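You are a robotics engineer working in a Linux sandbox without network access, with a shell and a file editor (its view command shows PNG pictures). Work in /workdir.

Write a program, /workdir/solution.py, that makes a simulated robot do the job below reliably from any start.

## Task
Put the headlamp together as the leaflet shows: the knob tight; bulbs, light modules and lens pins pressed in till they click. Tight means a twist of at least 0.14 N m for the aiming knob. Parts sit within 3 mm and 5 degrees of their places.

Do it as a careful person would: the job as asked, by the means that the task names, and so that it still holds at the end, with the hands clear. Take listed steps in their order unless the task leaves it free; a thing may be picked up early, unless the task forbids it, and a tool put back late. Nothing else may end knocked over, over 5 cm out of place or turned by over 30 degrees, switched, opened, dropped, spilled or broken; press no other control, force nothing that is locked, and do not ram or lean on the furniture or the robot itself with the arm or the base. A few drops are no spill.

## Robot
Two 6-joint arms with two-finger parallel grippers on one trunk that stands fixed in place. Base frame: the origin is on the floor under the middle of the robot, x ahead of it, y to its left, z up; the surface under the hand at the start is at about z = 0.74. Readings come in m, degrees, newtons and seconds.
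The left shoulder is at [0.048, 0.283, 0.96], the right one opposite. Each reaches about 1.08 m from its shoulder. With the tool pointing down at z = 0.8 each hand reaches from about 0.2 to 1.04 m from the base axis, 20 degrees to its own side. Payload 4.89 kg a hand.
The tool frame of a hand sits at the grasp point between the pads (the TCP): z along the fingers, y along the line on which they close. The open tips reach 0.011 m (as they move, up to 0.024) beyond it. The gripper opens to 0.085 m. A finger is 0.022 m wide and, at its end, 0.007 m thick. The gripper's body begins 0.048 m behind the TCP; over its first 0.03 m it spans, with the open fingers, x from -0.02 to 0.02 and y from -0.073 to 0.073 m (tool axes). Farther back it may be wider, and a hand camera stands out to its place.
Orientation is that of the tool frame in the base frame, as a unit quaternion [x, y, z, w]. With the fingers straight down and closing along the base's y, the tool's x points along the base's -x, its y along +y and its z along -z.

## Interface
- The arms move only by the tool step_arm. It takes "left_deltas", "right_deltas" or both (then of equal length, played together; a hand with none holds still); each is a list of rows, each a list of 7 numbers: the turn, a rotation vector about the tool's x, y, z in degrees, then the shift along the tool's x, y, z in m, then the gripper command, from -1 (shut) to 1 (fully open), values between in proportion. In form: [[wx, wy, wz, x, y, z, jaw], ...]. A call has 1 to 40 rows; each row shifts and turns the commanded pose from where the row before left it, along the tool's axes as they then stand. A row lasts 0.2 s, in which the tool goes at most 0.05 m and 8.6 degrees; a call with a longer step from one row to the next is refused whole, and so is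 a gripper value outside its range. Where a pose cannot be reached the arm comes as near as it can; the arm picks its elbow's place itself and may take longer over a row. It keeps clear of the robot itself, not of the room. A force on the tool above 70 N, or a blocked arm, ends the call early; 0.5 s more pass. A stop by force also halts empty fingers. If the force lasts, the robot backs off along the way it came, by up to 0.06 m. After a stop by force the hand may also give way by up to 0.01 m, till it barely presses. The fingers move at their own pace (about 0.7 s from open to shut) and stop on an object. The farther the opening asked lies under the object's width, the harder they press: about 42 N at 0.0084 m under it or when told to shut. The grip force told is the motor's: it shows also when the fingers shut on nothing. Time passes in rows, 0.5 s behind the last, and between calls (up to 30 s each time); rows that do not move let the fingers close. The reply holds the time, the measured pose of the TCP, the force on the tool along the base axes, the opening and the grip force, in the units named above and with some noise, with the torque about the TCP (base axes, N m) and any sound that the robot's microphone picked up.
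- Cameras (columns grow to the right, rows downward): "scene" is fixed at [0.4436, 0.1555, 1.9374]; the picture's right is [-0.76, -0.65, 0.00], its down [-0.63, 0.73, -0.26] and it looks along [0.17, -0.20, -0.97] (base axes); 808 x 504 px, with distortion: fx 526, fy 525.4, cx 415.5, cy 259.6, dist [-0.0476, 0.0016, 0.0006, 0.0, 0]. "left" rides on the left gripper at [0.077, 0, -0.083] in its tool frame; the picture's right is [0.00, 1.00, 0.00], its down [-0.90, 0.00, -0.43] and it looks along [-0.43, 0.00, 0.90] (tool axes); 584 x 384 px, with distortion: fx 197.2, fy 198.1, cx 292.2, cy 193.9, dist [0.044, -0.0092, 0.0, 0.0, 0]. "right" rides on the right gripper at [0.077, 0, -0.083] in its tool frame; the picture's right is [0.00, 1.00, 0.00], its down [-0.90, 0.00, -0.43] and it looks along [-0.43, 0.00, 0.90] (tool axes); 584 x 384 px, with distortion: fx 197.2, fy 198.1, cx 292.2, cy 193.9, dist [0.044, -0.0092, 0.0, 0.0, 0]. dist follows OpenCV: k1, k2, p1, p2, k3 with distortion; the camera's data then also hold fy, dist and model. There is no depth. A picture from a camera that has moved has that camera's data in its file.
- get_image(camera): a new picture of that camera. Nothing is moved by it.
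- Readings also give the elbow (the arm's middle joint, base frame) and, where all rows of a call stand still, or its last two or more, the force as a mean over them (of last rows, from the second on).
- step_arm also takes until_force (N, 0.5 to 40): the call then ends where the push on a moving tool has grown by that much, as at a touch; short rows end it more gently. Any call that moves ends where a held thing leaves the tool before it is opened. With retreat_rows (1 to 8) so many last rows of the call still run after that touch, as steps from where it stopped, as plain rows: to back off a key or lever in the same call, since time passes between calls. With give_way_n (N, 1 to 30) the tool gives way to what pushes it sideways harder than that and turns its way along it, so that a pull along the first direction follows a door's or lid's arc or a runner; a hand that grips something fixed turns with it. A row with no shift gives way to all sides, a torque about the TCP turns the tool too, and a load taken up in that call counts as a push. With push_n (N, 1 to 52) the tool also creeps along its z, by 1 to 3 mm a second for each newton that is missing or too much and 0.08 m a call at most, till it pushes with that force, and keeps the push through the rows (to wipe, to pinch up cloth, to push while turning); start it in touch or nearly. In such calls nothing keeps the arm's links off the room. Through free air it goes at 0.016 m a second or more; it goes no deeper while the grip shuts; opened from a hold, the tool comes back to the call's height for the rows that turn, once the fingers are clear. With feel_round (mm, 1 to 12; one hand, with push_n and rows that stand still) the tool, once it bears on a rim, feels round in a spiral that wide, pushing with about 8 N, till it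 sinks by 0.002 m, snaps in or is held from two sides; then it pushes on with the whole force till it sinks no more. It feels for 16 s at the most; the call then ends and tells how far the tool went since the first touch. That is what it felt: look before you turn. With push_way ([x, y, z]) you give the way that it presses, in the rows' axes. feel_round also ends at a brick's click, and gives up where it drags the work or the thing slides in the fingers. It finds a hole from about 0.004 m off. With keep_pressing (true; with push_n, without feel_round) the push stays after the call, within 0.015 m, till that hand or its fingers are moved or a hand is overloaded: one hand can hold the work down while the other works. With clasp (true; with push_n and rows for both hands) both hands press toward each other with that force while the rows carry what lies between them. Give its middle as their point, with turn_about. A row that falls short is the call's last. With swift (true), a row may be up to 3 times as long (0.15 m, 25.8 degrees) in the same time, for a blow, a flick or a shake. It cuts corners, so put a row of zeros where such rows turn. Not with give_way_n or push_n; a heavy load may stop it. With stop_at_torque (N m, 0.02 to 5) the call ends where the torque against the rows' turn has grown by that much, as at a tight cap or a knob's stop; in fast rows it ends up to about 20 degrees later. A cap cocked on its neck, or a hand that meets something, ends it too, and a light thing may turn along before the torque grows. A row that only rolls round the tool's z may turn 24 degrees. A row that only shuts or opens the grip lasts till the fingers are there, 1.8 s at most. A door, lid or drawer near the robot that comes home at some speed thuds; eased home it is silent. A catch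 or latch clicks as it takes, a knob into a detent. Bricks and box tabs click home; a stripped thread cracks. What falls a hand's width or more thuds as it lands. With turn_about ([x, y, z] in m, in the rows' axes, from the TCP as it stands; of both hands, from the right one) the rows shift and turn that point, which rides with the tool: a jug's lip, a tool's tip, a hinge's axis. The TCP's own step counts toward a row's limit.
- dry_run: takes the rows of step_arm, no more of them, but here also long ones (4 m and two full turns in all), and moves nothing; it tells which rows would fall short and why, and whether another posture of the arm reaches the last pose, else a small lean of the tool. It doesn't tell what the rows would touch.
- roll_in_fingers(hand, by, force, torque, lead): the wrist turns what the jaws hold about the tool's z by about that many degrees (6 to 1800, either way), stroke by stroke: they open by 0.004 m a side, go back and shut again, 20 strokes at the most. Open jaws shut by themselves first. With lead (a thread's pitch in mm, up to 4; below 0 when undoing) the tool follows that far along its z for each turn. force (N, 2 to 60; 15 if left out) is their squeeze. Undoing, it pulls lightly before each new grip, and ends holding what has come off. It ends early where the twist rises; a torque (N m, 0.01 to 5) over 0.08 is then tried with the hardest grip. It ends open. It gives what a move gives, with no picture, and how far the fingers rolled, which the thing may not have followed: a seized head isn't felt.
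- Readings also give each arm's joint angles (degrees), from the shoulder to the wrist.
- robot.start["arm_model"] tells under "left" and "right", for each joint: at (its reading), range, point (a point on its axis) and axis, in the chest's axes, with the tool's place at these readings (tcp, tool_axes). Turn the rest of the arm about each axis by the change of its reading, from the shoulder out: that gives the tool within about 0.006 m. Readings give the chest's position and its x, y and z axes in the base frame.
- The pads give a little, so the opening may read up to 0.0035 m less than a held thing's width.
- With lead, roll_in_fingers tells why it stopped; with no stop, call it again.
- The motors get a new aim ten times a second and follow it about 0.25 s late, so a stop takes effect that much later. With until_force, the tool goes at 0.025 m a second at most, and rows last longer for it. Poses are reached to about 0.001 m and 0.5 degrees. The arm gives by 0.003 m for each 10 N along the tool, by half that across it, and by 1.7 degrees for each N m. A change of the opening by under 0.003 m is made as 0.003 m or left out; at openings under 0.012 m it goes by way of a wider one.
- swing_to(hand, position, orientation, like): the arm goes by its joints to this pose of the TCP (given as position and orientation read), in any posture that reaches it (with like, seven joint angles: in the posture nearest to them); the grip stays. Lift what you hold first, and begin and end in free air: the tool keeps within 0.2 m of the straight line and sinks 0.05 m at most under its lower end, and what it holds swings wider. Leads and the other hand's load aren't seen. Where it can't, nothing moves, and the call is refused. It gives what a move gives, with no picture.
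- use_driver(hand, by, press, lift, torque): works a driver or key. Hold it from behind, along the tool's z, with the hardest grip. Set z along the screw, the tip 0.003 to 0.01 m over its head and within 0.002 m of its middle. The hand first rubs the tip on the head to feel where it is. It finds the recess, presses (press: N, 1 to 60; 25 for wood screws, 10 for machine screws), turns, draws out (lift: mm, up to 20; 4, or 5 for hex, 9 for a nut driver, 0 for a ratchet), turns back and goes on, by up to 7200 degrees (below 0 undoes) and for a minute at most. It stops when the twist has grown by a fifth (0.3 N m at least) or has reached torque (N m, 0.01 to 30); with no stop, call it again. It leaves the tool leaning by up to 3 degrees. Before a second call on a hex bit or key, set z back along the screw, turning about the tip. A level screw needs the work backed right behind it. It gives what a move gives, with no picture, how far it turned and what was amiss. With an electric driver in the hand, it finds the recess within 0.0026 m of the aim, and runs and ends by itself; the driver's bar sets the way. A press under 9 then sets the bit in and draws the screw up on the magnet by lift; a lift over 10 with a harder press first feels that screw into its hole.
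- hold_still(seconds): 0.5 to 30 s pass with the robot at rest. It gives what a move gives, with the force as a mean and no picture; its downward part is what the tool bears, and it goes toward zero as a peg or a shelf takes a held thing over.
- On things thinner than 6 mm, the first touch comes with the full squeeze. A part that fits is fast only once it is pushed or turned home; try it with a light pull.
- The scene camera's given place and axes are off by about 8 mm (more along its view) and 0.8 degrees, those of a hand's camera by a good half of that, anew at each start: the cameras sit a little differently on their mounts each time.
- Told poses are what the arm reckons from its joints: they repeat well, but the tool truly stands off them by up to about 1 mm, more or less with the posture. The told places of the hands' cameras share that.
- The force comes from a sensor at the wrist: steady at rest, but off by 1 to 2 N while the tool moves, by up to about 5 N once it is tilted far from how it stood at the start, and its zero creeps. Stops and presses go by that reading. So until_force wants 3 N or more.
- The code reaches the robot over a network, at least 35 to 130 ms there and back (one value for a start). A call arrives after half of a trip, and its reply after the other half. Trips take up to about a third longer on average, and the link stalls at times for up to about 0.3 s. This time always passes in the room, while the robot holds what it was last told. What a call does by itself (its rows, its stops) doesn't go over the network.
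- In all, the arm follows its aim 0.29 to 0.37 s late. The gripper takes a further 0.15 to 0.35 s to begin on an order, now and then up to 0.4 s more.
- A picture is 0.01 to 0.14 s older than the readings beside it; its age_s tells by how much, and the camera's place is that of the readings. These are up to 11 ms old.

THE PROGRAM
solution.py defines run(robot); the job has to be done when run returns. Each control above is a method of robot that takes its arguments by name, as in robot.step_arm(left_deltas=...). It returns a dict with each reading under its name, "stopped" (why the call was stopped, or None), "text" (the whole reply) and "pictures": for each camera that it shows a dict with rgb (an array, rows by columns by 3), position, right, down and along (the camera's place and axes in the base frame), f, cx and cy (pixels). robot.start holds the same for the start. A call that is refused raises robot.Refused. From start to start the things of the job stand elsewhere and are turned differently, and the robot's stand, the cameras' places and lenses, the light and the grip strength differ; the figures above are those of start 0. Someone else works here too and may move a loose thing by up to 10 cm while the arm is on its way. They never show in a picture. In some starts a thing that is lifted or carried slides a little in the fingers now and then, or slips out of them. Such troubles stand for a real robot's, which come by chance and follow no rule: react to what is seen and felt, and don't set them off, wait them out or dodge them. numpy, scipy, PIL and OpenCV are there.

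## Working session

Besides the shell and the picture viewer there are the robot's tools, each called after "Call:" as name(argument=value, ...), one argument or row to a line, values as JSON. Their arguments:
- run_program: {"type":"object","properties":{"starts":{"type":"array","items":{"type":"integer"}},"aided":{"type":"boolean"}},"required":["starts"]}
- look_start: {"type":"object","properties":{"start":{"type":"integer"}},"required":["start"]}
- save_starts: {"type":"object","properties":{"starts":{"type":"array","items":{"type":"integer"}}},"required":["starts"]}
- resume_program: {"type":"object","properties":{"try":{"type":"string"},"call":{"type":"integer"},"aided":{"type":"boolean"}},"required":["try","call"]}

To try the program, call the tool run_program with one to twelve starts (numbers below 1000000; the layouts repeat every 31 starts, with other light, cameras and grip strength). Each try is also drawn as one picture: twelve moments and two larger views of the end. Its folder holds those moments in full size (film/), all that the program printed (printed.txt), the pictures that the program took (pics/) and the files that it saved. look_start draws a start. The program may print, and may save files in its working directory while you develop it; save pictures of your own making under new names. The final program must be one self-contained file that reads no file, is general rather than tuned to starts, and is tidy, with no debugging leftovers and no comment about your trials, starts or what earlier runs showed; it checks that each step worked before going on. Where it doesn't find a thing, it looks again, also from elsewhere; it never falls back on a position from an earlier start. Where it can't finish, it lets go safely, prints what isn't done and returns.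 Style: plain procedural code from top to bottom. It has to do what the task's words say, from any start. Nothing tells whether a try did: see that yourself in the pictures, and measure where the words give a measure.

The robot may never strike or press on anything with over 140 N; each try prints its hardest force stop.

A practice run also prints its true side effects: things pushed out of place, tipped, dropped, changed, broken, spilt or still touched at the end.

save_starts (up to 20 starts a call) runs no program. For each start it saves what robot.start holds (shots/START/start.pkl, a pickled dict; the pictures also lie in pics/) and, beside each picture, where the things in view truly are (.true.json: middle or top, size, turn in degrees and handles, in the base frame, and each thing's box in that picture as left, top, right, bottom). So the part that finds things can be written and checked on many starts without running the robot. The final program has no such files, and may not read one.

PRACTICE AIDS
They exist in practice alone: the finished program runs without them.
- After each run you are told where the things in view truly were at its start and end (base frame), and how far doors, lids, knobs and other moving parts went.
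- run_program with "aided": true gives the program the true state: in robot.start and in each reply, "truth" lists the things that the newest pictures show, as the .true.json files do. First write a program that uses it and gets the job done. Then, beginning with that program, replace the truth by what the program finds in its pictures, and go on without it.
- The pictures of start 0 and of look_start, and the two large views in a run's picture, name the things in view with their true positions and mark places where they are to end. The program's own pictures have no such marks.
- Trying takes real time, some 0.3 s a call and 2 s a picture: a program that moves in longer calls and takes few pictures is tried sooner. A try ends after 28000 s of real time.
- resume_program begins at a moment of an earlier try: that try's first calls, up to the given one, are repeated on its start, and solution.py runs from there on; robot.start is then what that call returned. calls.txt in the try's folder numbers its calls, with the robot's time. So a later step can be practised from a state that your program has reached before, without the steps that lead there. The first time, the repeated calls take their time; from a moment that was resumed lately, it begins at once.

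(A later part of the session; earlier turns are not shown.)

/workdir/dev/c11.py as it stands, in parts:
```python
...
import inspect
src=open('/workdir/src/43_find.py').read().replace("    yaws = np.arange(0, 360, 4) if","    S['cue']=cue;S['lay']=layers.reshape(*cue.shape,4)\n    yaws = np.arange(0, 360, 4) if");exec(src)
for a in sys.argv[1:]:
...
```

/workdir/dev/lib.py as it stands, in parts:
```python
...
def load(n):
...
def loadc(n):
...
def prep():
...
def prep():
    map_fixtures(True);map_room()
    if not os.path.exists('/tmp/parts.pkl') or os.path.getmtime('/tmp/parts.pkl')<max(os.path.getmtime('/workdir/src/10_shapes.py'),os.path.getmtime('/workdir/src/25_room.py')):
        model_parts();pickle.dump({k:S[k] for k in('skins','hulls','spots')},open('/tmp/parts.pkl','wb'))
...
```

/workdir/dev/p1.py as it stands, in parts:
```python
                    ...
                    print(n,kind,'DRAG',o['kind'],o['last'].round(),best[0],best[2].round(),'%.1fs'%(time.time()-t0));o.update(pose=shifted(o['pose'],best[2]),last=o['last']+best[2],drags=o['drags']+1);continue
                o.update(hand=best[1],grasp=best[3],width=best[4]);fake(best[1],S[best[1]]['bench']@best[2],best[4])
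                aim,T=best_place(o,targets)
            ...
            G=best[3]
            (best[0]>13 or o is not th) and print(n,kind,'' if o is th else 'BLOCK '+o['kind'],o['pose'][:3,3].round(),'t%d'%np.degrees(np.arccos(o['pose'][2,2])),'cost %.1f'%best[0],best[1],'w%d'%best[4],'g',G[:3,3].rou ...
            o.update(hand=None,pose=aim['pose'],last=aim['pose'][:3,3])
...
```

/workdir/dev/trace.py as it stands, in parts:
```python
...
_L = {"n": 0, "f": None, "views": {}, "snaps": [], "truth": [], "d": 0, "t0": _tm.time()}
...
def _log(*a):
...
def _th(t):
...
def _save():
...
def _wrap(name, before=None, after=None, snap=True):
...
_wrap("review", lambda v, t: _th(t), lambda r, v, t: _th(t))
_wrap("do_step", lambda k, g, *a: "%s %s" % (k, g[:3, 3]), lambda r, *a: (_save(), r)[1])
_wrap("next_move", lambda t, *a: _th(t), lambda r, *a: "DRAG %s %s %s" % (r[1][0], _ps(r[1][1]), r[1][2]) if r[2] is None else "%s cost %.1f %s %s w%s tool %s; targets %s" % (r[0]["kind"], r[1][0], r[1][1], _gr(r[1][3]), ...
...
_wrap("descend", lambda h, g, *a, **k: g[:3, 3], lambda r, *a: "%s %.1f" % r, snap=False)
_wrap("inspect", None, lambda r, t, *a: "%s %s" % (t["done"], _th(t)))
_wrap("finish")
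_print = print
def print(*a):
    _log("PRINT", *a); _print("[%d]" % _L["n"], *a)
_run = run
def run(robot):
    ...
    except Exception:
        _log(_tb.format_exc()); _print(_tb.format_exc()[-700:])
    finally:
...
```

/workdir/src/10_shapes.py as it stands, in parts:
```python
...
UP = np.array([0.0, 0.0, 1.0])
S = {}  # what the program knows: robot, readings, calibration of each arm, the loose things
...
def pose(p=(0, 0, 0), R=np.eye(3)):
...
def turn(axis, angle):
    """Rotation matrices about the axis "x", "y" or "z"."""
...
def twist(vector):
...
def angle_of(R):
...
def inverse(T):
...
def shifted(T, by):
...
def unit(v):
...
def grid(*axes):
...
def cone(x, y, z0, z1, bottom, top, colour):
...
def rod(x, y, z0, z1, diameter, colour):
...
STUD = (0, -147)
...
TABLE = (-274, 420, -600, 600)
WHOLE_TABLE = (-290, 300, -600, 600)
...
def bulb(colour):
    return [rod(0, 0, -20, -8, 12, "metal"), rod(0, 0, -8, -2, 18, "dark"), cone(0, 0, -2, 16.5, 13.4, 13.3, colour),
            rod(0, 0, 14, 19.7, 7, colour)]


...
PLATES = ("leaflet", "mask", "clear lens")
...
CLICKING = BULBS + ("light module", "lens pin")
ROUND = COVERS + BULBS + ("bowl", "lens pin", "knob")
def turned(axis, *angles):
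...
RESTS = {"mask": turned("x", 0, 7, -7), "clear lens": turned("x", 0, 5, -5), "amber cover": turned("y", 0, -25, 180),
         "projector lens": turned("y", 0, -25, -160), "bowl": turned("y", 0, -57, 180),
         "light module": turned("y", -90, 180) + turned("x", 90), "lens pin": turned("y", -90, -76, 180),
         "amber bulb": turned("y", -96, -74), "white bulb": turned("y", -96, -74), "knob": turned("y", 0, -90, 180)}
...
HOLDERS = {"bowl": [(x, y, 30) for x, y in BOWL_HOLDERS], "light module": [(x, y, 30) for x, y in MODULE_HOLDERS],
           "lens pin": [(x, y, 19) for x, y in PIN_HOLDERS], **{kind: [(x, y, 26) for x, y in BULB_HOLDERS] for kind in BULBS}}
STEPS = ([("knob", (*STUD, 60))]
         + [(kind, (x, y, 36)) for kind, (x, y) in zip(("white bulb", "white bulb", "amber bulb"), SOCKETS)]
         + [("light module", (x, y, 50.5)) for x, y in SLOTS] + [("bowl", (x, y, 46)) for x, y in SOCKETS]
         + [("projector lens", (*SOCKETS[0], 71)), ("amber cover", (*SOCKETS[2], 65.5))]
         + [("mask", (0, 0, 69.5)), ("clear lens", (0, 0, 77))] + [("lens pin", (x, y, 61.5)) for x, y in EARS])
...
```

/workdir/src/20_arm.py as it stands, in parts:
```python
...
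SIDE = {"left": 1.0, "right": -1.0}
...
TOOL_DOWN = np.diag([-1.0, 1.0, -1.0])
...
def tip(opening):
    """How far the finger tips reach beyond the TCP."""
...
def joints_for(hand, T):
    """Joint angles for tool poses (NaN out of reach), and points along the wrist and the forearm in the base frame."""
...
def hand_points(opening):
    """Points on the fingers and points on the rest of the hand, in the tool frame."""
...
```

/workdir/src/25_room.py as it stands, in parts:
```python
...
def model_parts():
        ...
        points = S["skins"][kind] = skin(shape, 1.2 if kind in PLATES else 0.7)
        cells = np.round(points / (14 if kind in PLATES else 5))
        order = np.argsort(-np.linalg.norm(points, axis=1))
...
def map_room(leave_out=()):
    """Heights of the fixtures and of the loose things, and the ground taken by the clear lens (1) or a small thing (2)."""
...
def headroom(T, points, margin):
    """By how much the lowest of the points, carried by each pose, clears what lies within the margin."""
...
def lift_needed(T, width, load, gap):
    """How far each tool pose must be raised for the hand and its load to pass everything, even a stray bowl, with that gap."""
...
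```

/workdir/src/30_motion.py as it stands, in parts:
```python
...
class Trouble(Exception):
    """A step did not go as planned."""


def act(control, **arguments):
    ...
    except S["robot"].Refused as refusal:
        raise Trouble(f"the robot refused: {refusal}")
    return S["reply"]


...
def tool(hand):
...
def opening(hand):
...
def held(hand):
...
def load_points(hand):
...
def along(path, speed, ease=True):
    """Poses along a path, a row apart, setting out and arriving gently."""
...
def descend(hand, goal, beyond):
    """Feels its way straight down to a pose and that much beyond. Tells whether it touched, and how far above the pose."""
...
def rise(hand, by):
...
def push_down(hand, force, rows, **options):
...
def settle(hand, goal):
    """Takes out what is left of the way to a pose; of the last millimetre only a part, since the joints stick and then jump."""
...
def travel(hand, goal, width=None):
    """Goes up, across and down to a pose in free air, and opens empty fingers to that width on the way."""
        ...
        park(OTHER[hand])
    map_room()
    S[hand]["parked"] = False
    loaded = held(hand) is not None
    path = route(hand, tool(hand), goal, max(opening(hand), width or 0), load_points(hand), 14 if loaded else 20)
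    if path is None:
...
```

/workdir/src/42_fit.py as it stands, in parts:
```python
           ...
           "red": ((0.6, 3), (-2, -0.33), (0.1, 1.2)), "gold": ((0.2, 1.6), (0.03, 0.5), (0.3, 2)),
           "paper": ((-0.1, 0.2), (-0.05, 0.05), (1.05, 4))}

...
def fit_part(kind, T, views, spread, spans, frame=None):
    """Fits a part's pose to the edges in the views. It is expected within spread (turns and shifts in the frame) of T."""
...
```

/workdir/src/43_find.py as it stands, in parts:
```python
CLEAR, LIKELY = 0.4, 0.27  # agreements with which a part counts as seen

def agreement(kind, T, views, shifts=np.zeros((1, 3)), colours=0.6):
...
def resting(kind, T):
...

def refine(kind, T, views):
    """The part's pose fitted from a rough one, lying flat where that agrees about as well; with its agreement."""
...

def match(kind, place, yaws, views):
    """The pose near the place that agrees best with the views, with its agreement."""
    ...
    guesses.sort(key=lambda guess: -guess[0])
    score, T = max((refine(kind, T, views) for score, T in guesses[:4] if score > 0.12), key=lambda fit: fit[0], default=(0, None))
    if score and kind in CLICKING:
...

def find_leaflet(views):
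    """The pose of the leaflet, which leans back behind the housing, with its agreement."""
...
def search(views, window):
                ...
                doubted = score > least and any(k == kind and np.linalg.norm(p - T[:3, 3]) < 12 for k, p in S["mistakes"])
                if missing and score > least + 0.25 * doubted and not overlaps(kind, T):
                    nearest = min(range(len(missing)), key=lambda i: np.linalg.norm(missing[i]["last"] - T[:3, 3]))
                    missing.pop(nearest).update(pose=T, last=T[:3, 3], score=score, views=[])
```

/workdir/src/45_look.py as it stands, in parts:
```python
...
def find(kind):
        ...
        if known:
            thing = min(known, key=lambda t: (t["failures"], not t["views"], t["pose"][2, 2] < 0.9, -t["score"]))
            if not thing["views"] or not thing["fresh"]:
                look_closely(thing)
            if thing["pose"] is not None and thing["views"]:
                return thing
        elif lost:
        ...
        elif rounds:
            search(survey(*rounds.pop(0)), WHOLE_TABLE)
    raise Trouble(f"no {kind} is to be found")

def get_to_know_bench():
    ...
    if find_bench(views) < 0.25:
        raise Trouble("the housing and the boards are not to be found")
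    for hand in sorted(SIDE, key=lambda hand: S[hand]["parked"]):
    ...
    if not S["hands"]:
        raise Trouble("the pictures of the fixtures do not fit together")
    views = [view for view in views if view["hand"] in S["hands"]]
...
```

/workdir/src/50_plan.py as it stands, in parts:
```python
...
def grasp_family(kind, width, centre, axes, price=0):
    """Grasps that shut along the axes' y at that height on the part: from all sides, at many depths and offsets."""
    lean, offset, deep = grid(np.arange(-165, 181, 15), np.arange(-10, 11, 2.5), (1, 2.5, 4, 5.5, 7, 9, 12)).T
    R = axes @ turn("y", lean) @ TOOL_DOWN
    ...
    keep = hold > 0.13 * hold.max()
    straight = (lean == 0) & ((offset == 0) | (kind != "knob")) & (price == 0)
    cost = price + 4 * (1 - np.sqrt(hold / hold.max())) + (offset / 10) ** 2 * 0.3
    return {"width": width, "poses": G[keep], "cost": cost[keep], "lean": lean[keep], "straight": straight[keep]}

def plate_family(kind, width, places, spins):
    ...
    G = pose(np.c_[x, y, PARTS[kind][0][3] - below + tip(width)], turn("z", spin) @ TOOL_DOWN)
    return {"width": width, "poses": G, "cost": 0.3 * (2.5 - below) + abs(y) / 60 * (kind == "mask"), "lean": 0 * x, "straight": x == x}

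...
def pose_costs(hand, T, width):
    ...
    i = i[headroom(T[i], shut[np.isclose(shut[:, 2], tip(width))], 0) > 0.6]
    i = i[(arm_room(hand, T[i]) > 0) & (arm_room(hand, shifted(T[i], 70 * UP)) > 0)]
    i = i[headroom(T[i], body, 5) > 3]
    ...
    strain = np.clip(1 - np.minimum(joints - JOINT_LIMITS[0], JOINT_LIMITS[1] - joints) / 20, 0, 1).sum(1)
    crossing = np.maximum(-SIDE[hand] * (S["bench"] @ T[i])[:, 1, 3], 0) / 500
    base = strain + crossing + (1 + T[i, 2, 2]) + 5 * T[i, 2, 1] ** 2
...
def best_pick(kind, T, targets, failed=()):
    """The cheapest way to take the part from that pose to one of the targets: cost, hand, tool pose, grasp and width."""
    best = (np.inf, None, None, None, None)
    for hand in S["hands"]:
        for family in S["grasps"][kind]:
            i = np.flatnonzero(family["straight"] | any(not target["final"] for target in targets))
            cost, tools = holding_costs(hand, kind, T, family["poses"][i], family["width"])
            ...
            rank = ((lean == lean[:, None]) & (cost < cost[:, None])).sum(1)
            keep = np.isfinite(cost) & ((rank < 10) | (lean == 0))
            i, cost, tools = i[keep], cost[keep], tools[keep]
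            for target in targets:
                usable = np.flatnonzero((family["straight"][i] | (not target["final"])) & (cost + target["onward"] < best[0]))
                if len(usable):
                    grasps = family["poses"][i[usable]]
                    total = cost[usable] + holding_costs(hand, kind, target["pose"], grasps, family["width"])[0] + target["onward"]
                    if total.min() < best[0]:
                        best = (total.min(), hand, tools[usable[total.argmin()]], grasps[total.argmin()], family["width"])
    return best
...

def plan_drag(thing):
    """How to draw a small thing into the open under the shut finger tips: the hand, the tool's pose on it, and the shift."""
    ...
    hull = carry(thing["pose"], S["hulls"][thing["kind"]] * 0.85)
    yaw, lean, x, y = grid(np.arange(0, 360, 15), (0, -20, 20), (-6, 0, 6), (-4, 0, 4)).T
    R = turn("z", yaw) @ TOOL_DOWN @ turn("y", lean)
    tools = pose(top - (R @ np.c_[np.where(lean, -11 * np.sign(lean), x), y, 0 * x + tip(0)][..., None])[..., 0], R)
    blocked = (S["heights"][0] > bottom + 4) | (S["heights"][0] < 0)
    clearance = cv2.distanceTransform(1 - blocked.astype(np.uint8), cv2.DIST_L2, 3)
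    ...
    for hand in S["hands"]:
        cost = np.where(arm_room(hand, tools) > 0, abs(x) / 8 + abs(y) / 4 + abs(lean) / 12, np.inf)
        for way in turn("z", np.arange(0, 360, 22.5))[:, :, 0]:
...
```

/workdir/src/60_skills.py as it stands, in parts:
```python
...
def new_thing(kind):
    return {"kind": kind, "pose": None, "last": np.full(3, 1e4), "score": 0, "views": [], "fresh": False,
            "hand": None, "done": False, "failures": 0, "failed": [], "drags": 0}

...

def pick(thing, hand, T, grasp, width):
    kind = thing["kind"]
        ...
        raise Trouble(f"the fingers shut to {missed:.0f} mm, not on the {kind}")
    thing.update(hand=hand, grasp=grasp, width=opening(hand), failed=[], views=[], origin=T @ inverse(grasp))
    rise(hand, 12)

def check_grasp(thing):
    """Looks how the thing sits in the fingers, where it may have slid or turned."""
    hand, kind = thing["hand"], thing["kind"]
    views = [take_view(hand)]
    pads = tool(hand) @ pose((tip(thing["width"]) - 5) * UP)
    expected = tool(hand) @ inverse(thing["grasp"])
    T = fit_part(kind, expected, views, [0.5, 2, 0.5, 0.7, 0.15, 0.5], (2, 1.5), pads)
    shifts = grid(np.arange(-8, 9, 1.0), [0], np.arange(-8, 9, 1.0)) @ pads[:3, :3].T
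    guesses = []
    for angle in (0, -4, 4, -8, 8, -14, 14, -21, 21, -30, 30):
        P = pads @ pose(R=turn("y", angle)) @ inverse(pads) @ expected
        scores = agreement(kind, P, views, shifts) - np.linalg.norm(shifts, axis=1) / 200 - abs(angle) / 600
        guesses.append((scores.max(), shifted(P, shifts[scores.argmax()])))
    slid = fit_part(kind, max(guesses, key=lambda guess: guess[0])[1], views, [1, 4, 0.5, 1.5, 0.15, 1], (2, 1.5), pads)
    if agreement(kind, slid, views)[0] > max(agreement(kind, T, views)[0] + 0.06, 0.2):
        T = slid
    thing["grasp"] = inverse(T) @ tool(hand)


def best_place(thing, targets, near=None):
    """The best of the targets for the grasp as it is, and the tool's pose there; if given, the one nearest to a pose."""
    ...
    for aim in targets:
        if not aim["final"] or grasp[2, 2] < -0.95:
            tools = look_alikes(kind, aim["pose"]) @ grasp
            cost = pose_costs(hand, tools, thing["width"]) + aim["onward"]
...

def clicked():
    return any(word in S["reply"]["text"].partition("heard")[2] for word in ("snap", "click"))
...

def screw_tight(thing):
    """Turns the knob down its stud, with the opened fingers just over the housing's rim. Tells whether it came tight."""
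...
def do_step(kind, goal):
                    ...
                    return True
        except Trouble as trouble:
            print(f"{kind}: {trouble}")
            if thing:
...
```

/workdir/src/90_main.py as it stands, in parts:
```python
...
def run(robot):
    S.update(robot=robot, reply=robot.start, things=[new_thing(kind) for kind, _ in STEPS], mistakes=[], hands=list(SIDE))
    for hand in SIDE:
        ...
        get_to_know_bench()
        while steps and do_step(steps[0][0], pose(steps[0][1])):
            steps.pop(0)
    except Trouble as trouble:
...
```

```bash
cd /workdir
python3 - <<'EOF'
p='/workdir/src/10_shapes.py';s=open(p).read()
s=s.replace('''rod(0, 0, -8, -2, 18, "dark"), cone(0, 0, -2, 16.5, 13.4, 13.3, colour),
            rod(0, 0, 14, 19.7, 7, colour)]''','''rod(0, 0, -8, -2, 18, "black"), cone(0, 0, -2, 16, 13.4, 13.3, colour),
            cone(0, 0, 16, 19.7, 13.3, 6.5, colour)]''')
open(p,'w').write(s)
p='/workdir/src/42_fit.py';s=open(p).read()
s=s.replace('''"paper": ((-0.1, 0.2), (-0.05, 0.05), (1.05, 4))}''','''"paper": ((-0.1, 0.2), (-0.05, 0.05), (1.05, 4)), "black": ((-0.25, 1), (-0.1, 0.1), (0.01, 0.58))}''')
open(p,'w').write(s)

p='/workdir/src/43_find.py';s=open(p).read()
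a=s.index('def refine');b=s.index('def match(')
s=s[:a]+'''def settled(kind, T):
    """The pose of rest that is nearest to a fitted one, in a holder or on a flat top; None where there is none near."""
    for place in HOLDERS.get(kind, ()):
        if np.linalg.norm(T[:3, 3] - place) < 5 and T[2, 2] > 0.98:
            return pose(place, turn("z", np.degrees(np.arctan2(T[1, 0], T[0, 0]))))
    ups = [R[2] for R in RESTS[kind][:1 if kind in PLATES else None]]
    if kind in ROUND:
        ups = [np.r_[unit(T[2, :2]) * np.hypot(*up[:2]), up[2]] for up in ups]
    if kind == "light module":
        ups += [up * [-1, -1, 1] for up in ups]
    up = max(ups, key=lambda up: T[2, :3] @ up)
    flat = resting(kind, pose(T[:3, 3], twist(np.degrees(np.cross(T[:3, :3] @ up, UP))) @ T[:3, :3]))
    return flat if T[2, :3] @ up > 0.98 and abs(flat[2, 3] - T[2, 3]) < 3.5 else None


def refine(kind, T, views):
    """The part's pose fitted from a rough one, at rest where that agrees about as well; with its agreement."""
    spread, spans = ([6, 6, 6, 8, 8, 8], (8, 6, 4, 3, 2)) if kind in PLATES else ([8, 8, 12, 4, 4, 3], (3, 2, 1.5))
    T = fit_part(kind, T, views, spread, spans)
    score, flat = agreement(kind, T, views)[0], settled(kind, T)
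    if flat is not None:
        flat = fit_part(kind, flat, views, [0.2, 0.2, 5, 2, 2, 0.1], (2, 1.5))
        score, T = max((score, T), (agreement(kind, flat, views)[0] + 0.035, flat), key=lambda fit: fit[0])
    if kind in CLICKING and abs(T[2, 2]) < 0.5:
        # A long straight edge agrees just as well farther along.
        score -= max(agreement(kind, T, views, np.outer([-45, 0, 45], T[:3, 2] * [1, 1, 0]))[::2].min(), 0)
    return score * (abs(T[1, 3]) < TABLE[3] - 22 and T[0, 3] < TABLE[1] - 60), T


'''+s[b:]
a=s.index('    score, T = max((refine(kind, T, views) for');b=s.index('def find_leaflet')
s=s[:a]+'''    return max((refine(kind, T, views) for score, T in guesses[:4] if score > 0.12), key=lambda fit: fit[0], default=(0, None))


'''+s[b:]
s=s.replace("CLEAR, LIKELY = 0.4, 0.27","CLEAR, LIKELY = 0.43, 0.29").replace("least + 0.25 * doubted","least + 0.2 * doubted")
open(p,'w').write(s)

p='/workdir/src/30_motion.py';s=open(p).read()
s=s.replace('''    """A step did not go as planned."""
''','''    """A step did not go as planned, and may be tried again."""


class Stuck(Exception):
    """There is no way to go on."""
''').replace('''        raise Trouble(f"the robot refused: {refusal}")
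''','''        raise Trouble(f"the robot refused: {refusal}")
    S["clicked"] |= any(word in S["reply"]["text"].partition("heard")[2] for word in ("snap", "click"))
''')
open(p,'w').write(s)

p='/workdir/src/45_look.py';s=open(p).read()
s=s.replace('''key=lambda t: (t["failures"], not t["views"], t["pose"][2, 2] < 0.9, -t["score"]))
            if not thing["views"] or not thing["fresh"]:
                look_closely(thing)
            if thing["pose"] is not None and thing["views"]:
''','''key=lambda t: (t["failures"] // 2, -t["moves"], t["pose"][2, 2] < 0.9, -t["score"]))
            if not thing["fresh"]:
                look_closely(thing)
            if thing["pose"] is not None and thing["fresh"]:
''').replace('''            search(survey(*rounds.pop(0)), WHOLE_TABLE)
    raise Trouble(f"no {kind} is to be found")''','''            S["mistakes"] *= len(rounds) > 1
            search(survey(*rounds.pop(0)), WHOLE_TABLE)
        else:
            break
    raise Stuck(f"no {kind} is to be found")''').replace('raise Trouble("the housing','raise Stuck("the housing').replace('raise Trouble("the pictures','raise Stuck("the pictures')
open(p,'w').write(s)
p='/workdir/src/43_find.py';s=open(p).read()
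s=s.replace("score=score, views=[])","score=score, views=[], fresh=False)")
open(p,'w').write(s)

p='/workdir/src/90_main.py';s=open(p).read()
s=s.replace('''                map_room()
                spots = lying_poses(thing["kind"]) + upright_poses(thing["kind"]) + [thing["origin"]]
                put(thing, [target(T, 0) for T in spots])
''','''                set_down(thing)
''').replace('''    except Trouble as trouble:
        print(trouble)''','''    except (Trouble, Stuck) as trouble:
        print(trouble)''').replace("mistakes=[], ","mistakes=[], clicked=False, ")
open(p,'w').write(s)

p='/workdir/src/60_skills.py';s=open(p).read()
s=s.replace('"failures": 0, "failed": [], "drags": 0}','"failures": 0, "failed": [], "drags": 0, "moves": 0}')
s=s.replace('''views=[], origin=T @ inverse(grasp))''','''views=[], origin=T @ inverse(grasp), misses=0)
    thing["moves"] += 1''')
a=s.index('def check_grasp');b=s.index('def best_place')
s=s[:a]+'''def check_grasp(thing):
    """Looks how a large thing sits in the fingers, where it may have slid or turned."""
    hand, kind = thing["hand"], thing["kind"]
    views = [take_view(hand)]
    pads = tool(hand) @ pose((tip(thing["width"]) - 5) * UP)
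    expected = tool(hand) @ inverse(thing["grasp"])
    T = fit_part(kind, expected, views, [0.5, 2, 0.5, 0.7, 0.15, 0.5], (2, 1.5), pads)
    shifts = grid(np.arange(-8, 9, 1.0), [0], np.arange(-8, 9, 1.0)) @ pads[:3, :3].T
    guesses = []
    for angle in (0, -4, 4, -8, 8, -14, 14, -21, 21):
        P = pads @ pose(R=turn("y", angle)) @ inverse(pads) @ expected
        scores = agreement(kind, P, views, shifts, 0) - np.linalg.norm(shifts, axis=1) / 200 - abs(angle) / 600
        guesses.append((scores.max(), shifted(P, shifts[scores.argmax()])))
    slid = fit_part(kind, max(guesses, key=lambda guess: guess[0])[1], views, [1, 4, 0.5, 1.5, 0.15, 1], (2, 1.5), pads)
    if agreement(kind, slid, views, colours=0)[0] > max(agreement(kind, T, views, colours=0)[0] + 0.12, 0.35):
        T = slid
    thing["grasp"] = inverse(T) @ tool(hand)


'''+s[b:]
a=s.index('def clicked');b=s.index('def screw_tight')
s=s[:a]+'''def press_home(hand, lowest):
    """Presses harder and harder till the part clicks, or till the TCP has sunk to the lowest level."""
    for force in (16, 28, 40, 52):
        if not S["clicked"] and tool(hand)[2, 3] > lowest:
            push_down(hand, force, 8)


def press_on_top(thing, hand, goal):
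    """Presses a part that stands in its hole home with the shut finger tips."""
    map_room([thing])
    yaw, x = grid(np.arange(0, 360, 15), (-4, 0, 4)).T
    R = turn("z", yaw) @ TOOL_DOWN
    tools = pose(goal[:3, 3] + (S["hulls"][thing["kind"]][:, 2].max() + tip(0)) * UP + x[:, None] * R[:, :, 0], R)
    T = tools[np.argmin(pose_costs(hand, tools, 0) + abs(x) / 8)]
    travel(hand, shifted(T, 28 * UP), 0)
    descend(hand, T, 2)
    press_home(hand, T[2, 3] - 3)
    rise(hand, 30)


'''+s[b:]
a=s.index('def screw_tight')
s=s[:a]+'''def screw_tight(hand):
    """Turns the knob down its stud, with the opened fingers just over the housing's rim. Tells whether it came tight."""
    T = pose([*STUD, 67.3 + tip(38)], turn("z", np.degrees(np.arctan2(-tool(hand)[1, 0], -tool(hand)[0, 0]))) @ TOOL_DOWN)
    for _ in range(10):
        settle(hand, T)
        reply = act("roll_in_fingers", hand=hand, by=360, force=15, torque=0.2, lead=0.3)
        S[hand]["jaw"] = opening(hand)
        if "torque asked" in (reply["stopped"] or ""):
            return True
    return False


def bring_over(thing, targets):
    """Carries the held thing to over the best of the targets. Gives that target and the tool's pose there."""
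    hand = thing["hand"]
    aim, T = best_place(thing, targets)
    for _ in range(3):
        travel(hand, shifted(T, max(lift_needed(T, thing["width"], load_points(hand), 0), 20) * UP))
        if thing["kind"] in CLICKING:
            break
        check_grasp(thing)
        before, (aim, T) = T, best_place(thing, targets, T)
        if np.linalg.norm(T[:3, 3] - before[:3, 3]) < 20 and angle_of(T[:3, :3] @ before[:3, :3].T) < 25:
            break
    settle(hand, shifted(T, (tool(hand)[2, 3] - T[2, 3]) * UP))
    return aim, T


def put(thing, targets):
    """Puts the held thing at the best of the targets. Tells whether it is at its goal now."""
    hand, kind = thing["hand"], thing["kind"]
    aim, T = bring_over(thing, targets)
    goal, S["clicked"] = aim["pose"], False
    seat = aim["final"] or (kind in CLICKING and goal[2, 2] > 0.99)
    entered = ENTERED.get(kind, 2.6) if aim["final"] else 3 if seat else 18
    touched, high = descend(hand, T, 4 if seat else 14)
    if seat and entered < high < 24:
        push_down(hand, 6, 2, feel_round=3 + thing["misses"])
        high = tool(hand)[2, 3] - T[2, 3]
    if (high > entered or (seat and not touched)) and not S["clicked"]:
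        thing["misses"] += 1
        aim["onward"] += 1.5
        rise(hand, max(25 - high, 5))
        raise Trouble(f"the {kind} stopped {high:.1f} mm over its place")
    if aim["final"] and kind in CLICKING:
        press_home(hand, T[2, 3] - 3)
    let_go(thing)
    thing.update(pose=goal, last=goal[:3, 3], fresh=seat and not aim["final"])
    tight = aim["final"] and (kind != "knob" or screw_tight(hand))
    rise(hand, 45)
    if aim["final"] and kind in CLICKING and not S["clicked"]:
        press_on_top(thing, hand, goal)
    return tight and ((kind in CLICKING and S["clicked"]) or inspect(thing, shifted(goal, -7 * UP * (kind == "knob"))))


def set_down(thing):
    """Lays a thing whose place in the fingers is in doubt on open ground."""
    kind = thing["kind"]
    map_room()
    level = lying_poses(kind) + (upright_poses(kind) if kind not in CLICKING else [])
    leaning = free_spots(kind, turned("y", -50), range(0, 360, 45), 2) if kind in CLICKING else [thing["origin"]]
    put(thing, [target(T, 0) for T in level] + [target(T, 4) for T in leaning])


def inspect(thing, goal):
    """Looks whether the thing sits at its goal."""
    kind = thing["kind"]
    distance = 230 if kind in PLATES else 165
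    views = look(S["hands"], goal[:3, 3], distance)
    views += look([view["hand"] for view in views], goal[:3, 3], distance, earlier=views)
    map_room([thing])
    T = refine(kind, goal, views)[1]
    there, fitted = (agreement(kind, P, views, colours=0.2)[0] for P in (goal, T))
    off, lean = np.linalg.norm(T[:3, 3] - goal[:3, 3]), np.degrees(np.arccos(min(T[2, 2], 1)))
    good = there > max(0.2, fitted - 0.06) or (fitted > 0.2 and off < 2.5 and lean < 4.5)
    thing.update(pose=goal if good else T, last=(goal if good else T)[:3, 3])
    return good


def do_step(kind, goal):
    """Brings a part of that kind to its goal, whatever regrasps and second tries that takes."""
    targets = []
    for _ in range(24):
        thing = held("left") or held("right")
        try:
            if thing is None:
                thing = find(kind)
                thing, best, targets = next_move(thing, goal)
                if targets is None:
                    drag(thing, *best)
                    continue
                pick(thing, *best[1:])
            if thing["misses"] > 1 or abs(opening(thing["hand"]) - thing["width"]) > 2.5:
                set_down(thing)
            elif put(thing, targets):
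                thing["done"] = True
                return
        except Trouble as trouble:
            print(f"{kind}: {trouble}")
            if thing:
                thing["failures"] += 1
                thing["misses"] += 2 * ("stopped" not in str(trouble))
                if thing["failures"] > 8:
                    break
    raise Stuck(f"the {kind} does not get to its place")


'''
s=s.replace('"drags": 0, "moves": 0}','"drags": 0, "moves": 0, "misses": 0}')
open(p,'w').write(s)
p='/workdir/src/90_main.py';s=open(p).read()
s=s.replace('''        while steps and do_step(steps[0][0], pose(steps[0][1])):
            steps.pop(0)''','''        while steps:
            do_step(steps[0][0], pose(steps[0][1]))
            steps.pop(0)''')
open(p,'w').write(s)
p='/workdir/dev/trace.py';s=open(p).read()
s=s.replace('''_wrap("inspect", None, lambda r, t, *a: "%s %s" % (t["done"], _th(t)))''','''_wrap("inspect", None, lambda r, t, *a: "%s %s" % (r, _th(t)))
_wrap("set_down"); _wrap("press_on_top"); _wrap("drag"); _wrap("survey")''').replace('''    _log("PRINT", *a); _print("[%d]" % _L["n"], *a)''','''    _log("PRINT", *a); _print("[%d]" % _L["n"], *[str(x)[:90] for x in a]); _L["p"] = _L.get("p", 0) + 1
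    if _L["p"] == 14 or (_tm.time() - _L["t0"] > 4500 and "not done" not in a[0]): raise RuntimeError("too many troubles")''').replace('''        _log(_tb.format_exc()); _print(_tb.format_exc()[-700:])''','''        _log(_tb.format_exc()); _print(_tb.format_exc()[-300:])''')
s=s.replace('''lambda r, *a: (_save(), r)[1])''','''lambda r, *a: _save())''').replace('''_wrap("survey")''','''_wrap("survey")
_sv = survey
def survey(*a):
    _L["s"] = _L.get("s", 0) + 1
    if _L["s"] > 5: raise RuntimeError("too many surveys")
    return _sv(*a)''')
open(p,'w').write(s)
EOF
cat > /tmp/a.py <<'EOF'
exec(open('/workdir/dev/lib.py').read())
def setup(n):
    V0,V=loadc(n);prep();model_grasps();S['mistakes']=[];S['hands']=list(SIDE)
    S['things']=[new_thing(t['kind'])|t|{'fresh':True,'done':t['kind']=='leaflet'} for t in pickle.load(open(f'/tmp/things{n}.pkl','rb'))]
    for t in S['things']:
        if t['pose'] is not None: t['last']=t['pose'][:3,3]
setup(22);print(S['bench'][:3,3],S['bench'][:2,0])
for t in S['things']:
    if t['kind'] not in('leaflet','lens pin'):
        i=[o for o in S['things'] if o is t or (o['kind']==t['kind'] and o['done'])];t['pose']=pose([g for k,g in STEPS if k==t['kind']][len(i)-1]);t['done']=True
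map_room()
for k,g in STEPS[-4:]:
    print(g,[round(best_pick(k,P,[target(pose(g),0,True)])[0],1) for P in upright_poses(k)],[joints_for(h,pose(np.array(g)+[0,0,100],TOOL_DOWN))[0].round() for h in SIDE])
setup(3);m=[t for t in S['things'] if t['kind']=='mask'][0];map_room([m]);print(m['last'],[(P[:3,3],P[0,0]) for P in upright_poses('mask')])
f=S['grasps']['mask'][0];print([holding_costs(h,'mask',m['pose'],f['poses'],f['width'])[0] for h in SIDE])
for P in upright_poses('mask'): print([holding_costs(h,'mask',P,f['poses'],f['width'])[0] for h in SIDE])
EOF
python3 /tmp/a.py
```

```text
[850.  70. 740.] [1. 0.]
(76, 70, 61.5) [inf, inf, inf, inf] [array([ 9., nan, nan, nan, 90.,  9.]), array([25., nan, nan, nan, 90., 25.])]
(76, -70, 61.5) [inf, inf, inf, inf] [array([18., nan, nan, nan, 90., 18.]), array([18., nan, nan, nan, 90., 18.])]
(-76, 70, 61.5) [np.float64(1.4), np.float64(1.4), np.float64(1.5), np.float64(8.2)] [array([ 11.,  43.,  66., 109.,  90.,  11.]), array([29., nan, nan, nan, 90., 29.])]
(-76, -70, 61.5) [np.float64(1.1), np.float64(1.1), np.float64(1.1), np.float64(1.1)] [array([ 21.,  53.,  49., 101.,  90.,  21.]), array([ 21.,  52.,  49., 101.,  90.,  21.])]
[-175.17    0.14   17.39] [(array([-65., 255.,  18.]), np.float64(6.123233995736766e-17)), (array([-65., 255.,  18.]), np.float64(-1.8369701987210297e-16))]
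[array([0., 0., 0., 0., 0., 0.]), array([0.04, 0.04, 0.04, 0.04, 0.04, 0.04])]
[array([inf, inf, inf, inf, inf, inf]), array([inf, inf, inf, inf, inf, inf])]
[array([inf, inf, inf, inf, inf, inf]), array([inf, inf, inf, inf, inf, inf])]
```

```bash
cd /workdir; python3 - <<'EOF'
p='/workdir/src/25_room.py';s=open(p).read()
s=s.replace("cells = np.round(points / (14 if kind in PLATES else 5))","cells = np.floor(points / (14 if kind in PLATES else 5))")
open(p,'w').write(s)
p='/workdir/src/50_plan.py';s=open(p).read()
s=s.replace('''    straight = (lean == 0) & ((offset == 0) | (kind != "knob")) & (price == 0)
''','''    fitting = (price == 0) & ((abs(lean) <= 30) if kind != "knob" else (lean == 0) & (offset == 0))
''').replace('''"lean": lean[keep], "straight": straight[keep]}''','''"lean": lean[keep], "fitting": fitting[keep]}''').replace('''"straight": x == x}''','''"fitting": x == x}''')
s=s.replace('family["straight"]','family["fitting"]').replace("shifted(T[i], 70 * UP)","shifted(T[i], 55 * UP)")
s=s.replace('''    crossing = np.maximum''','''    strain += np.clip(3 - joints[:, 2] / 10, 0, None)
    crossing = np.maximum''')
s=s.replace('''                    if total.min() < best[0]:''','''                    total += target["final"] * abs(family["lean"][i[usable]]) / 5
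                    if total.min() < best[0]:''')
s=s.replace('''        if not aim["final"] or grasp[2, 2] < -0.95:''','''        if not aim["final"] or grasp[2, 2] < -0.85:''')
open(p,'w').write(s)
p='/workdir/src/60_skills.py';s=open(p).read()
s=s.replace('''        if not aim["final"] or grasp[2, 2] < -0.95:
''','''        if not aim["final"] or thing["to fit"]:
''').replace('''def pick(thing, hand, T, grasp, width):''','''def pick(thing, hand, T, grasp, width, to_fit):''').replace('''    thing["moves"] += 1''','''    thing["moves"], thing["to fit"] = thing["moves"] + 1, to_fit''')
s=s.replace('''    yaw, x = grid(np.arange(0, 360, 15), (-4, 0, 4)).T
    R = turn("z", yaw) @ TOOL_DOWN
    tools = pose(goal[:3, 3] + (S["hulls"][thing["kind"]][:, 2].max() + tip(0)) * UP + x[:, None] * R[:, :, 0], R)
    T = tools[np.argmin(pose_costs(hand, tools, 0) + abs(x) / 8)]
''','''    tools, cost = tips_on(goal[:3, 3] + S["hulls"][thing["kind"]][:, 2].max() * UP)
    T = tools[np.argmin(pose_costs(hand, tools, 0) + cost)]
''')
open(p,'w').write(s)
p='/workdir/src/50_plan.py';s=open(p).read()
s=s.replace('''def plan_drag(thing):''','''def tips_on(point):
    """Tool poses that set the shut finger tips on a point from above, and their costs."""
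    yaw, lean, x, y = grid(np.arange(0, 360, 15), (0, -20, 20), (-6, 0, 6), (-4, 0, 4)).T
    R = turn("z", yaw) @ TOOL_DOWN @ turn("y", lean)
    contact = np.c_[np.where(lean, -11 * np.sign(lean), x), y, 0 * x + tip(0)]
    return pose(point - (R @ contact[..., None])[..., 0], R), abs(x) / 8 + abs(y) / 4 + abs(lean) / 12


def plan_drag(thing):''').replace('''    yaw, lean, x, y = grid(np.arange(0, 360, 15), (0, -20, 20), (-6, 0, 6), (-4, 0, 4)).T
    R = turn("z", yaw) @ TOOL_DOWN @ turn("y", lean)
    tools = pose(top - (R @ np.c_[np.where(lean, -11 * np.sign(lean), x), y, 0 * x + tip(0)][..., None])[..., 0], R)
    blocked''','''    tools, costs = tips_on(top)
    blocked''').replace("abs(x) / 8 + abs(y) / 4 + abs(lean) / 12, np.inf)","costs, np.inf)")
s=s.replace('''cost, hand, tool pose, grasp and width."""
    best = (np.inf, None, None, None, None)''','''cost, hand, tool pose, grasp, width, and
    whether that target is the goal."""
    best = (np.inf,)''').replace('''best = (total.min(), hand, tools[usable[total.argmin()]], grasps[total.argmin()], family["width"])''','''k = total.argmin()
                        best = (total[k], hand, tools[usable[k]], grasps[k], family["width"], target["final"])''')
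open(p,'w').write(s)
p='/workdir/dev/p1.py';s=open(p).read()
s=s.replace("width=best[4]);","width=best[4]);o['to fit']=best[5];").replace("best[0]>13 or","best[0]>13 or (best[5] and best[3][2,2]>-.99) or")
open(p,'w').write(s)
EOF
python3 - <<'EOF'
exec(open('/workdir/dev/lib.py').read())
B=pickle.load(open('/workdir/dev/bench.pkl','rb'))
print('; '.join('%d: %d %d %d'%(n,*b[:2,3],np.degrees(np.arctan2(b[1,0],b[0,0]))) for n in range(31) for b in [B[n] if isinstance(B[n],np.ndarray) else B[n][-1]]))
R=turn("z", 0) @ TOOL_DOWN @ turn("y", 20);print((R@np.array([[-11,0,24.],[11,0,24]]).T).T)
EOF
(python3 dev/p1.py 3 16 > /tmp/o1 2>&1 &  python3 dev/p1.py 22 > /tmp/o2 2>&1; wait); cat /tmp/o1 /tmp/o2 | cut -c1-200; bash dev/build.sh
```

```text
0: 755 -35 0; 1: 655 -130 0; 2: 660 -20 0; 3: 750 25 0; 4: 600 120 0; 5: 700 75 0; 6: 755 65 0; 7: 745 15 0; 8: 660 25 0; 9: 580 -545 -45; 10: 705 115 0; 11: 755 20 1; 12: 745 65 0; 13: 645 -125 0; 14: 755 -85 0; 15: 705 60 1; 16: 595 115 0; 17: 750 20 0; 18: 805 70 0; 19: 665 -480 -43; 20: 695 -30 0; 21: 700 120 0; 22: 850 65 0; 23: 800 30 0; 24: 655 -335 0; 25: 805 15 0; 26: 755 130 0; 27: 750 120 0; 28: 755 45 0; 29: 700 -75 0; 30: 555 265 0
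[[  2.13   0.   -26.31]
 [-18.55   0.   -18.79]]
3 amber bulb  [-46. 157.   8.] t94 cost 13.6 left w13 g [-24.1   0.    2.8] lean 119 pick tilt 27 -> [-170.  225.   26.] 5.7s
3 amber cover BLOCK mask [-175.    0.   17.] t0 cost 0.5 left w46 g [-35.5   0.   18.4] lean 0 pick tilt 0 -> [-65. 250.  22.] 1.2s
3 lens pin  [-93.  -4.   7.] t79 cost 14.8 right w31 g [-2.7 24.6 -0. ] lean 90 pick tilt 50 -> [-170.  -95.    8.] 9.3s
16 white bulb  [-232.  267.    8.] t94 cost 13.0 left w39 g [14.4 15.  -0. ] lean 90 pick tilt 11 -> [-170.  225.   26.] 5.2s
16 light module BLOCK mask [-175.   -0.   18.] t0 cost 0.5 left w46 g [-35.5   0.   18.4] lean 0 pick tilt 0 -> [-65. 475.   4.] 5.6s
16 lens pin  [-122. -263.    8.] t91 cost 13.4 right w31 g [ -0.4 -20.7   0. ] lean 90 pick tilt 1 -> [-170.  -95.    8.] 9.8s
22 knob TROUBLE the knob cannot be taken where it lies [ 169. -140.   31.] [ 0.5   0.86 -0.07]
22 white bulb DRAG white bulb [-11. 165.   8.] left [-7. -7.  0.] 5.3s
22 white bulb  [-18. 158.   8.] t94 cost 13.2 left w12 g [ 24.1  -0.  -11.7] lean 59 pick tilt 35 -> [-170.  280.   26.] 4.8s
22 bowl  [118. 295.  18.] t0 cost 3.7 left w58 g [-5.6  0.  24.9] lean 14 pick tilt 14 -> FINAL 0.3s
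22 lens pin DRAG lens pin [ -54. -205.    8.] right [10.  0.  0.] 4.0s
22 lens pin DRAG lens pin [ -44. -205.    8.] right [10.  0.  0.] 3.6s
22 lens pin DRAG lens pin [ -34. -205.    8.] right [10.  0.  0.] 3.5s
22 lens pin TROUBLE the lens pin cannot be taken where it lies [ -24. -205.    8.] [-0.56 -0.83  0.01]
22 lens pin DRAG lens pin [-138. -426.    8.] right [ 32. -13.   0.] 5.5s
22 lens pin DRAG lens pin [-106. -439.    8.] right [10.  0.  0.] 6.0s
22 lens pin DRAG lens pin [ -96. -439.    8.] right [10.  0.  0.] 5.9s
22 lens pin TROUBLE the lens pin cannot be taken where it lies [ -86. -439.    8.] [-0.94  0.34  0.03]
built
```

```bash
cd /workdir; cat > /tmp/a.py <<'EOF'
exec(open('/workdir/dev/lib.py').read())
def setup(n):
    V0,V=loadc(n);prep();model_grasps();S['mistakes']=[];S['hands']=list(SIDE)
    S['things']=[new_thing(t['kind'])|t|{'fresh':True,'done':t['kind']=='leaflet'} for t in pickle.load(open(f'/tmp/things{n}.pkl','rb'))]
    for t in S['things']:
        if t['pose'] is not None: t['last']=t['pose'][:3,3]
setup(22);print(S['left']['bench'][:3,3])
print([(j['range']) for j in pickle.load(open('/workdir/shots/0/start.pkl','rb'))['arm_model']['left']['joints']] if 'joints' in pickle.load(open('/workdir/shots/0/start.pkl','rb'))['arm_model']['left'] else pickle.load(open('/workdir/shots/0/start.pkl','rb'))['arm_model']['left'].keys())
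for t in S['things']:
    if t['kind'] not in('leaflet','lens pin'):
        i=[o for o in S['things'] if o is t or (o['kind']==t['kind'] and o['done'])];t['pose']=pose([g for k,g in STEPS if k==t['kind']][len(i)-1]);t['done']=True
map_room();f=S['grasps']['lens pin'][0]
for k,g in STEPS[-4:-2]:
  for lean in (15,30):
    G=f['poses'][abs(f['lean'])==lean];T=(look_alikes(k,pose(g))[:,None]@G).reshape(-1,4,4)
    ok=(headroom(T,hand_points(23)[0],1)>.9);ok2=ok&(headroom(T,hand_points(23)[1],5)>3)
    print(g,lean,ok.sum(),ok2.sum(),[[np.nanmax(np.r_[0,joints_for(h,shifted(T[ok2],u*UP))[0][:,2]]).round() for u in (0,55,70)] for h in SIDE])
EOF
python3 /tmp/a.py
```

```text
[855.29  70.22 739.38]
dict_keys(['at', 'range', 'point', 'axis', 'slides', 'tcp', 'tool_axes'])
(76, 70, 61.5) 15 46 46 [[np.float64(45.0), np.float64(42.0), np.float64(41.0)], [np.float64(0.0), np.float64(0.0), np.float64(0.0)]]
(76, 70, 61.5) 30 4 4 [[np.float64(0.0), np.float64(0.0), np.float64(0.0)], [np.float64(0.0), np.float64(0.0), np.float64(0.0)]]
(76, -70, 61.5) 15 46 46 [[np.float64(17.0), np.float64(6.0), np.float64(0.0)], [np.float64(17.0), np.float64(7.0), np.float64(0.0)]]
(76, -70, 61.5) 30 4 4 [[np.float64(0.0), np.float64(0.0), np.float64(0.0)], [np.float64(0.0), np.float64(0.0), np.float64(0.0)]]
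```

```bash
cd /workdir; python3 - <<'EOF'
import pickle;print(pickle.load(open('/workdir/shots/0/start.pkl','rb'))['arm_model']['left']['range'])
p='/workdir/src/50_plan.py';s=open(p).read()
s=s.replace("grid(np.arange(-165, 181, 15), np.arange","grid(np.r_[-165:181:15, -20, -8, 8, 20], np.arange").replace("((rank < 10) | (lean == 0))",'((rank < 10) | family["fitting"][i])')
s=s.replace('''            for target in targets:
                usable = np.flatnonzero((family["fitting"][i] | (not target["final"])) & (cost + target["onward"] < best[0]))
''','''            for target in targets:
                usable = family["fitting"][i] if target["final"] else rank[keep] < 10
                usable = np.flatnonzero(usable & (cost + target["onward"] < best[0]))
''')
open(p,'w').write(s)
EOF
python3 dev/p1.py 22 2>&1| cut -c1-200; bash dev/build.sh
```

```text
[[-170.0, 170.0], [-95.0, 112.0], [0.0, 0.0], [2.0, 164.0], [-66.0, 273.0], [-170.0, 170.0], [-175.0, 175.0]]
22 knob TROUBLE the knob cannot be taken where it lies [ 169. -140.   31.] [ 0.5   0.86 -0.07]
22 white bulb DRAG white bulb [-11. 165.   8.] left [-7. -7.  0.] 7.1s
22 white bulb  [-18. 158.   8.] t94 cost 13.2 left w12 g [ 24.1  -0.  -11.7] lean 59 pick tilt 35 -> [-170.  280.   26.] 6.9s
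22 lens pin DRAG lens pin [-138. -426.    8.] right [ 32. -13.   0.] 24.5s
22 lens pin  [-205. -220.   19.] t0 cost 7.4 right w16 g [ 1.4  0.  36. ] lean 19 pick tilt 19 -> FINAL 5.3s
built
```

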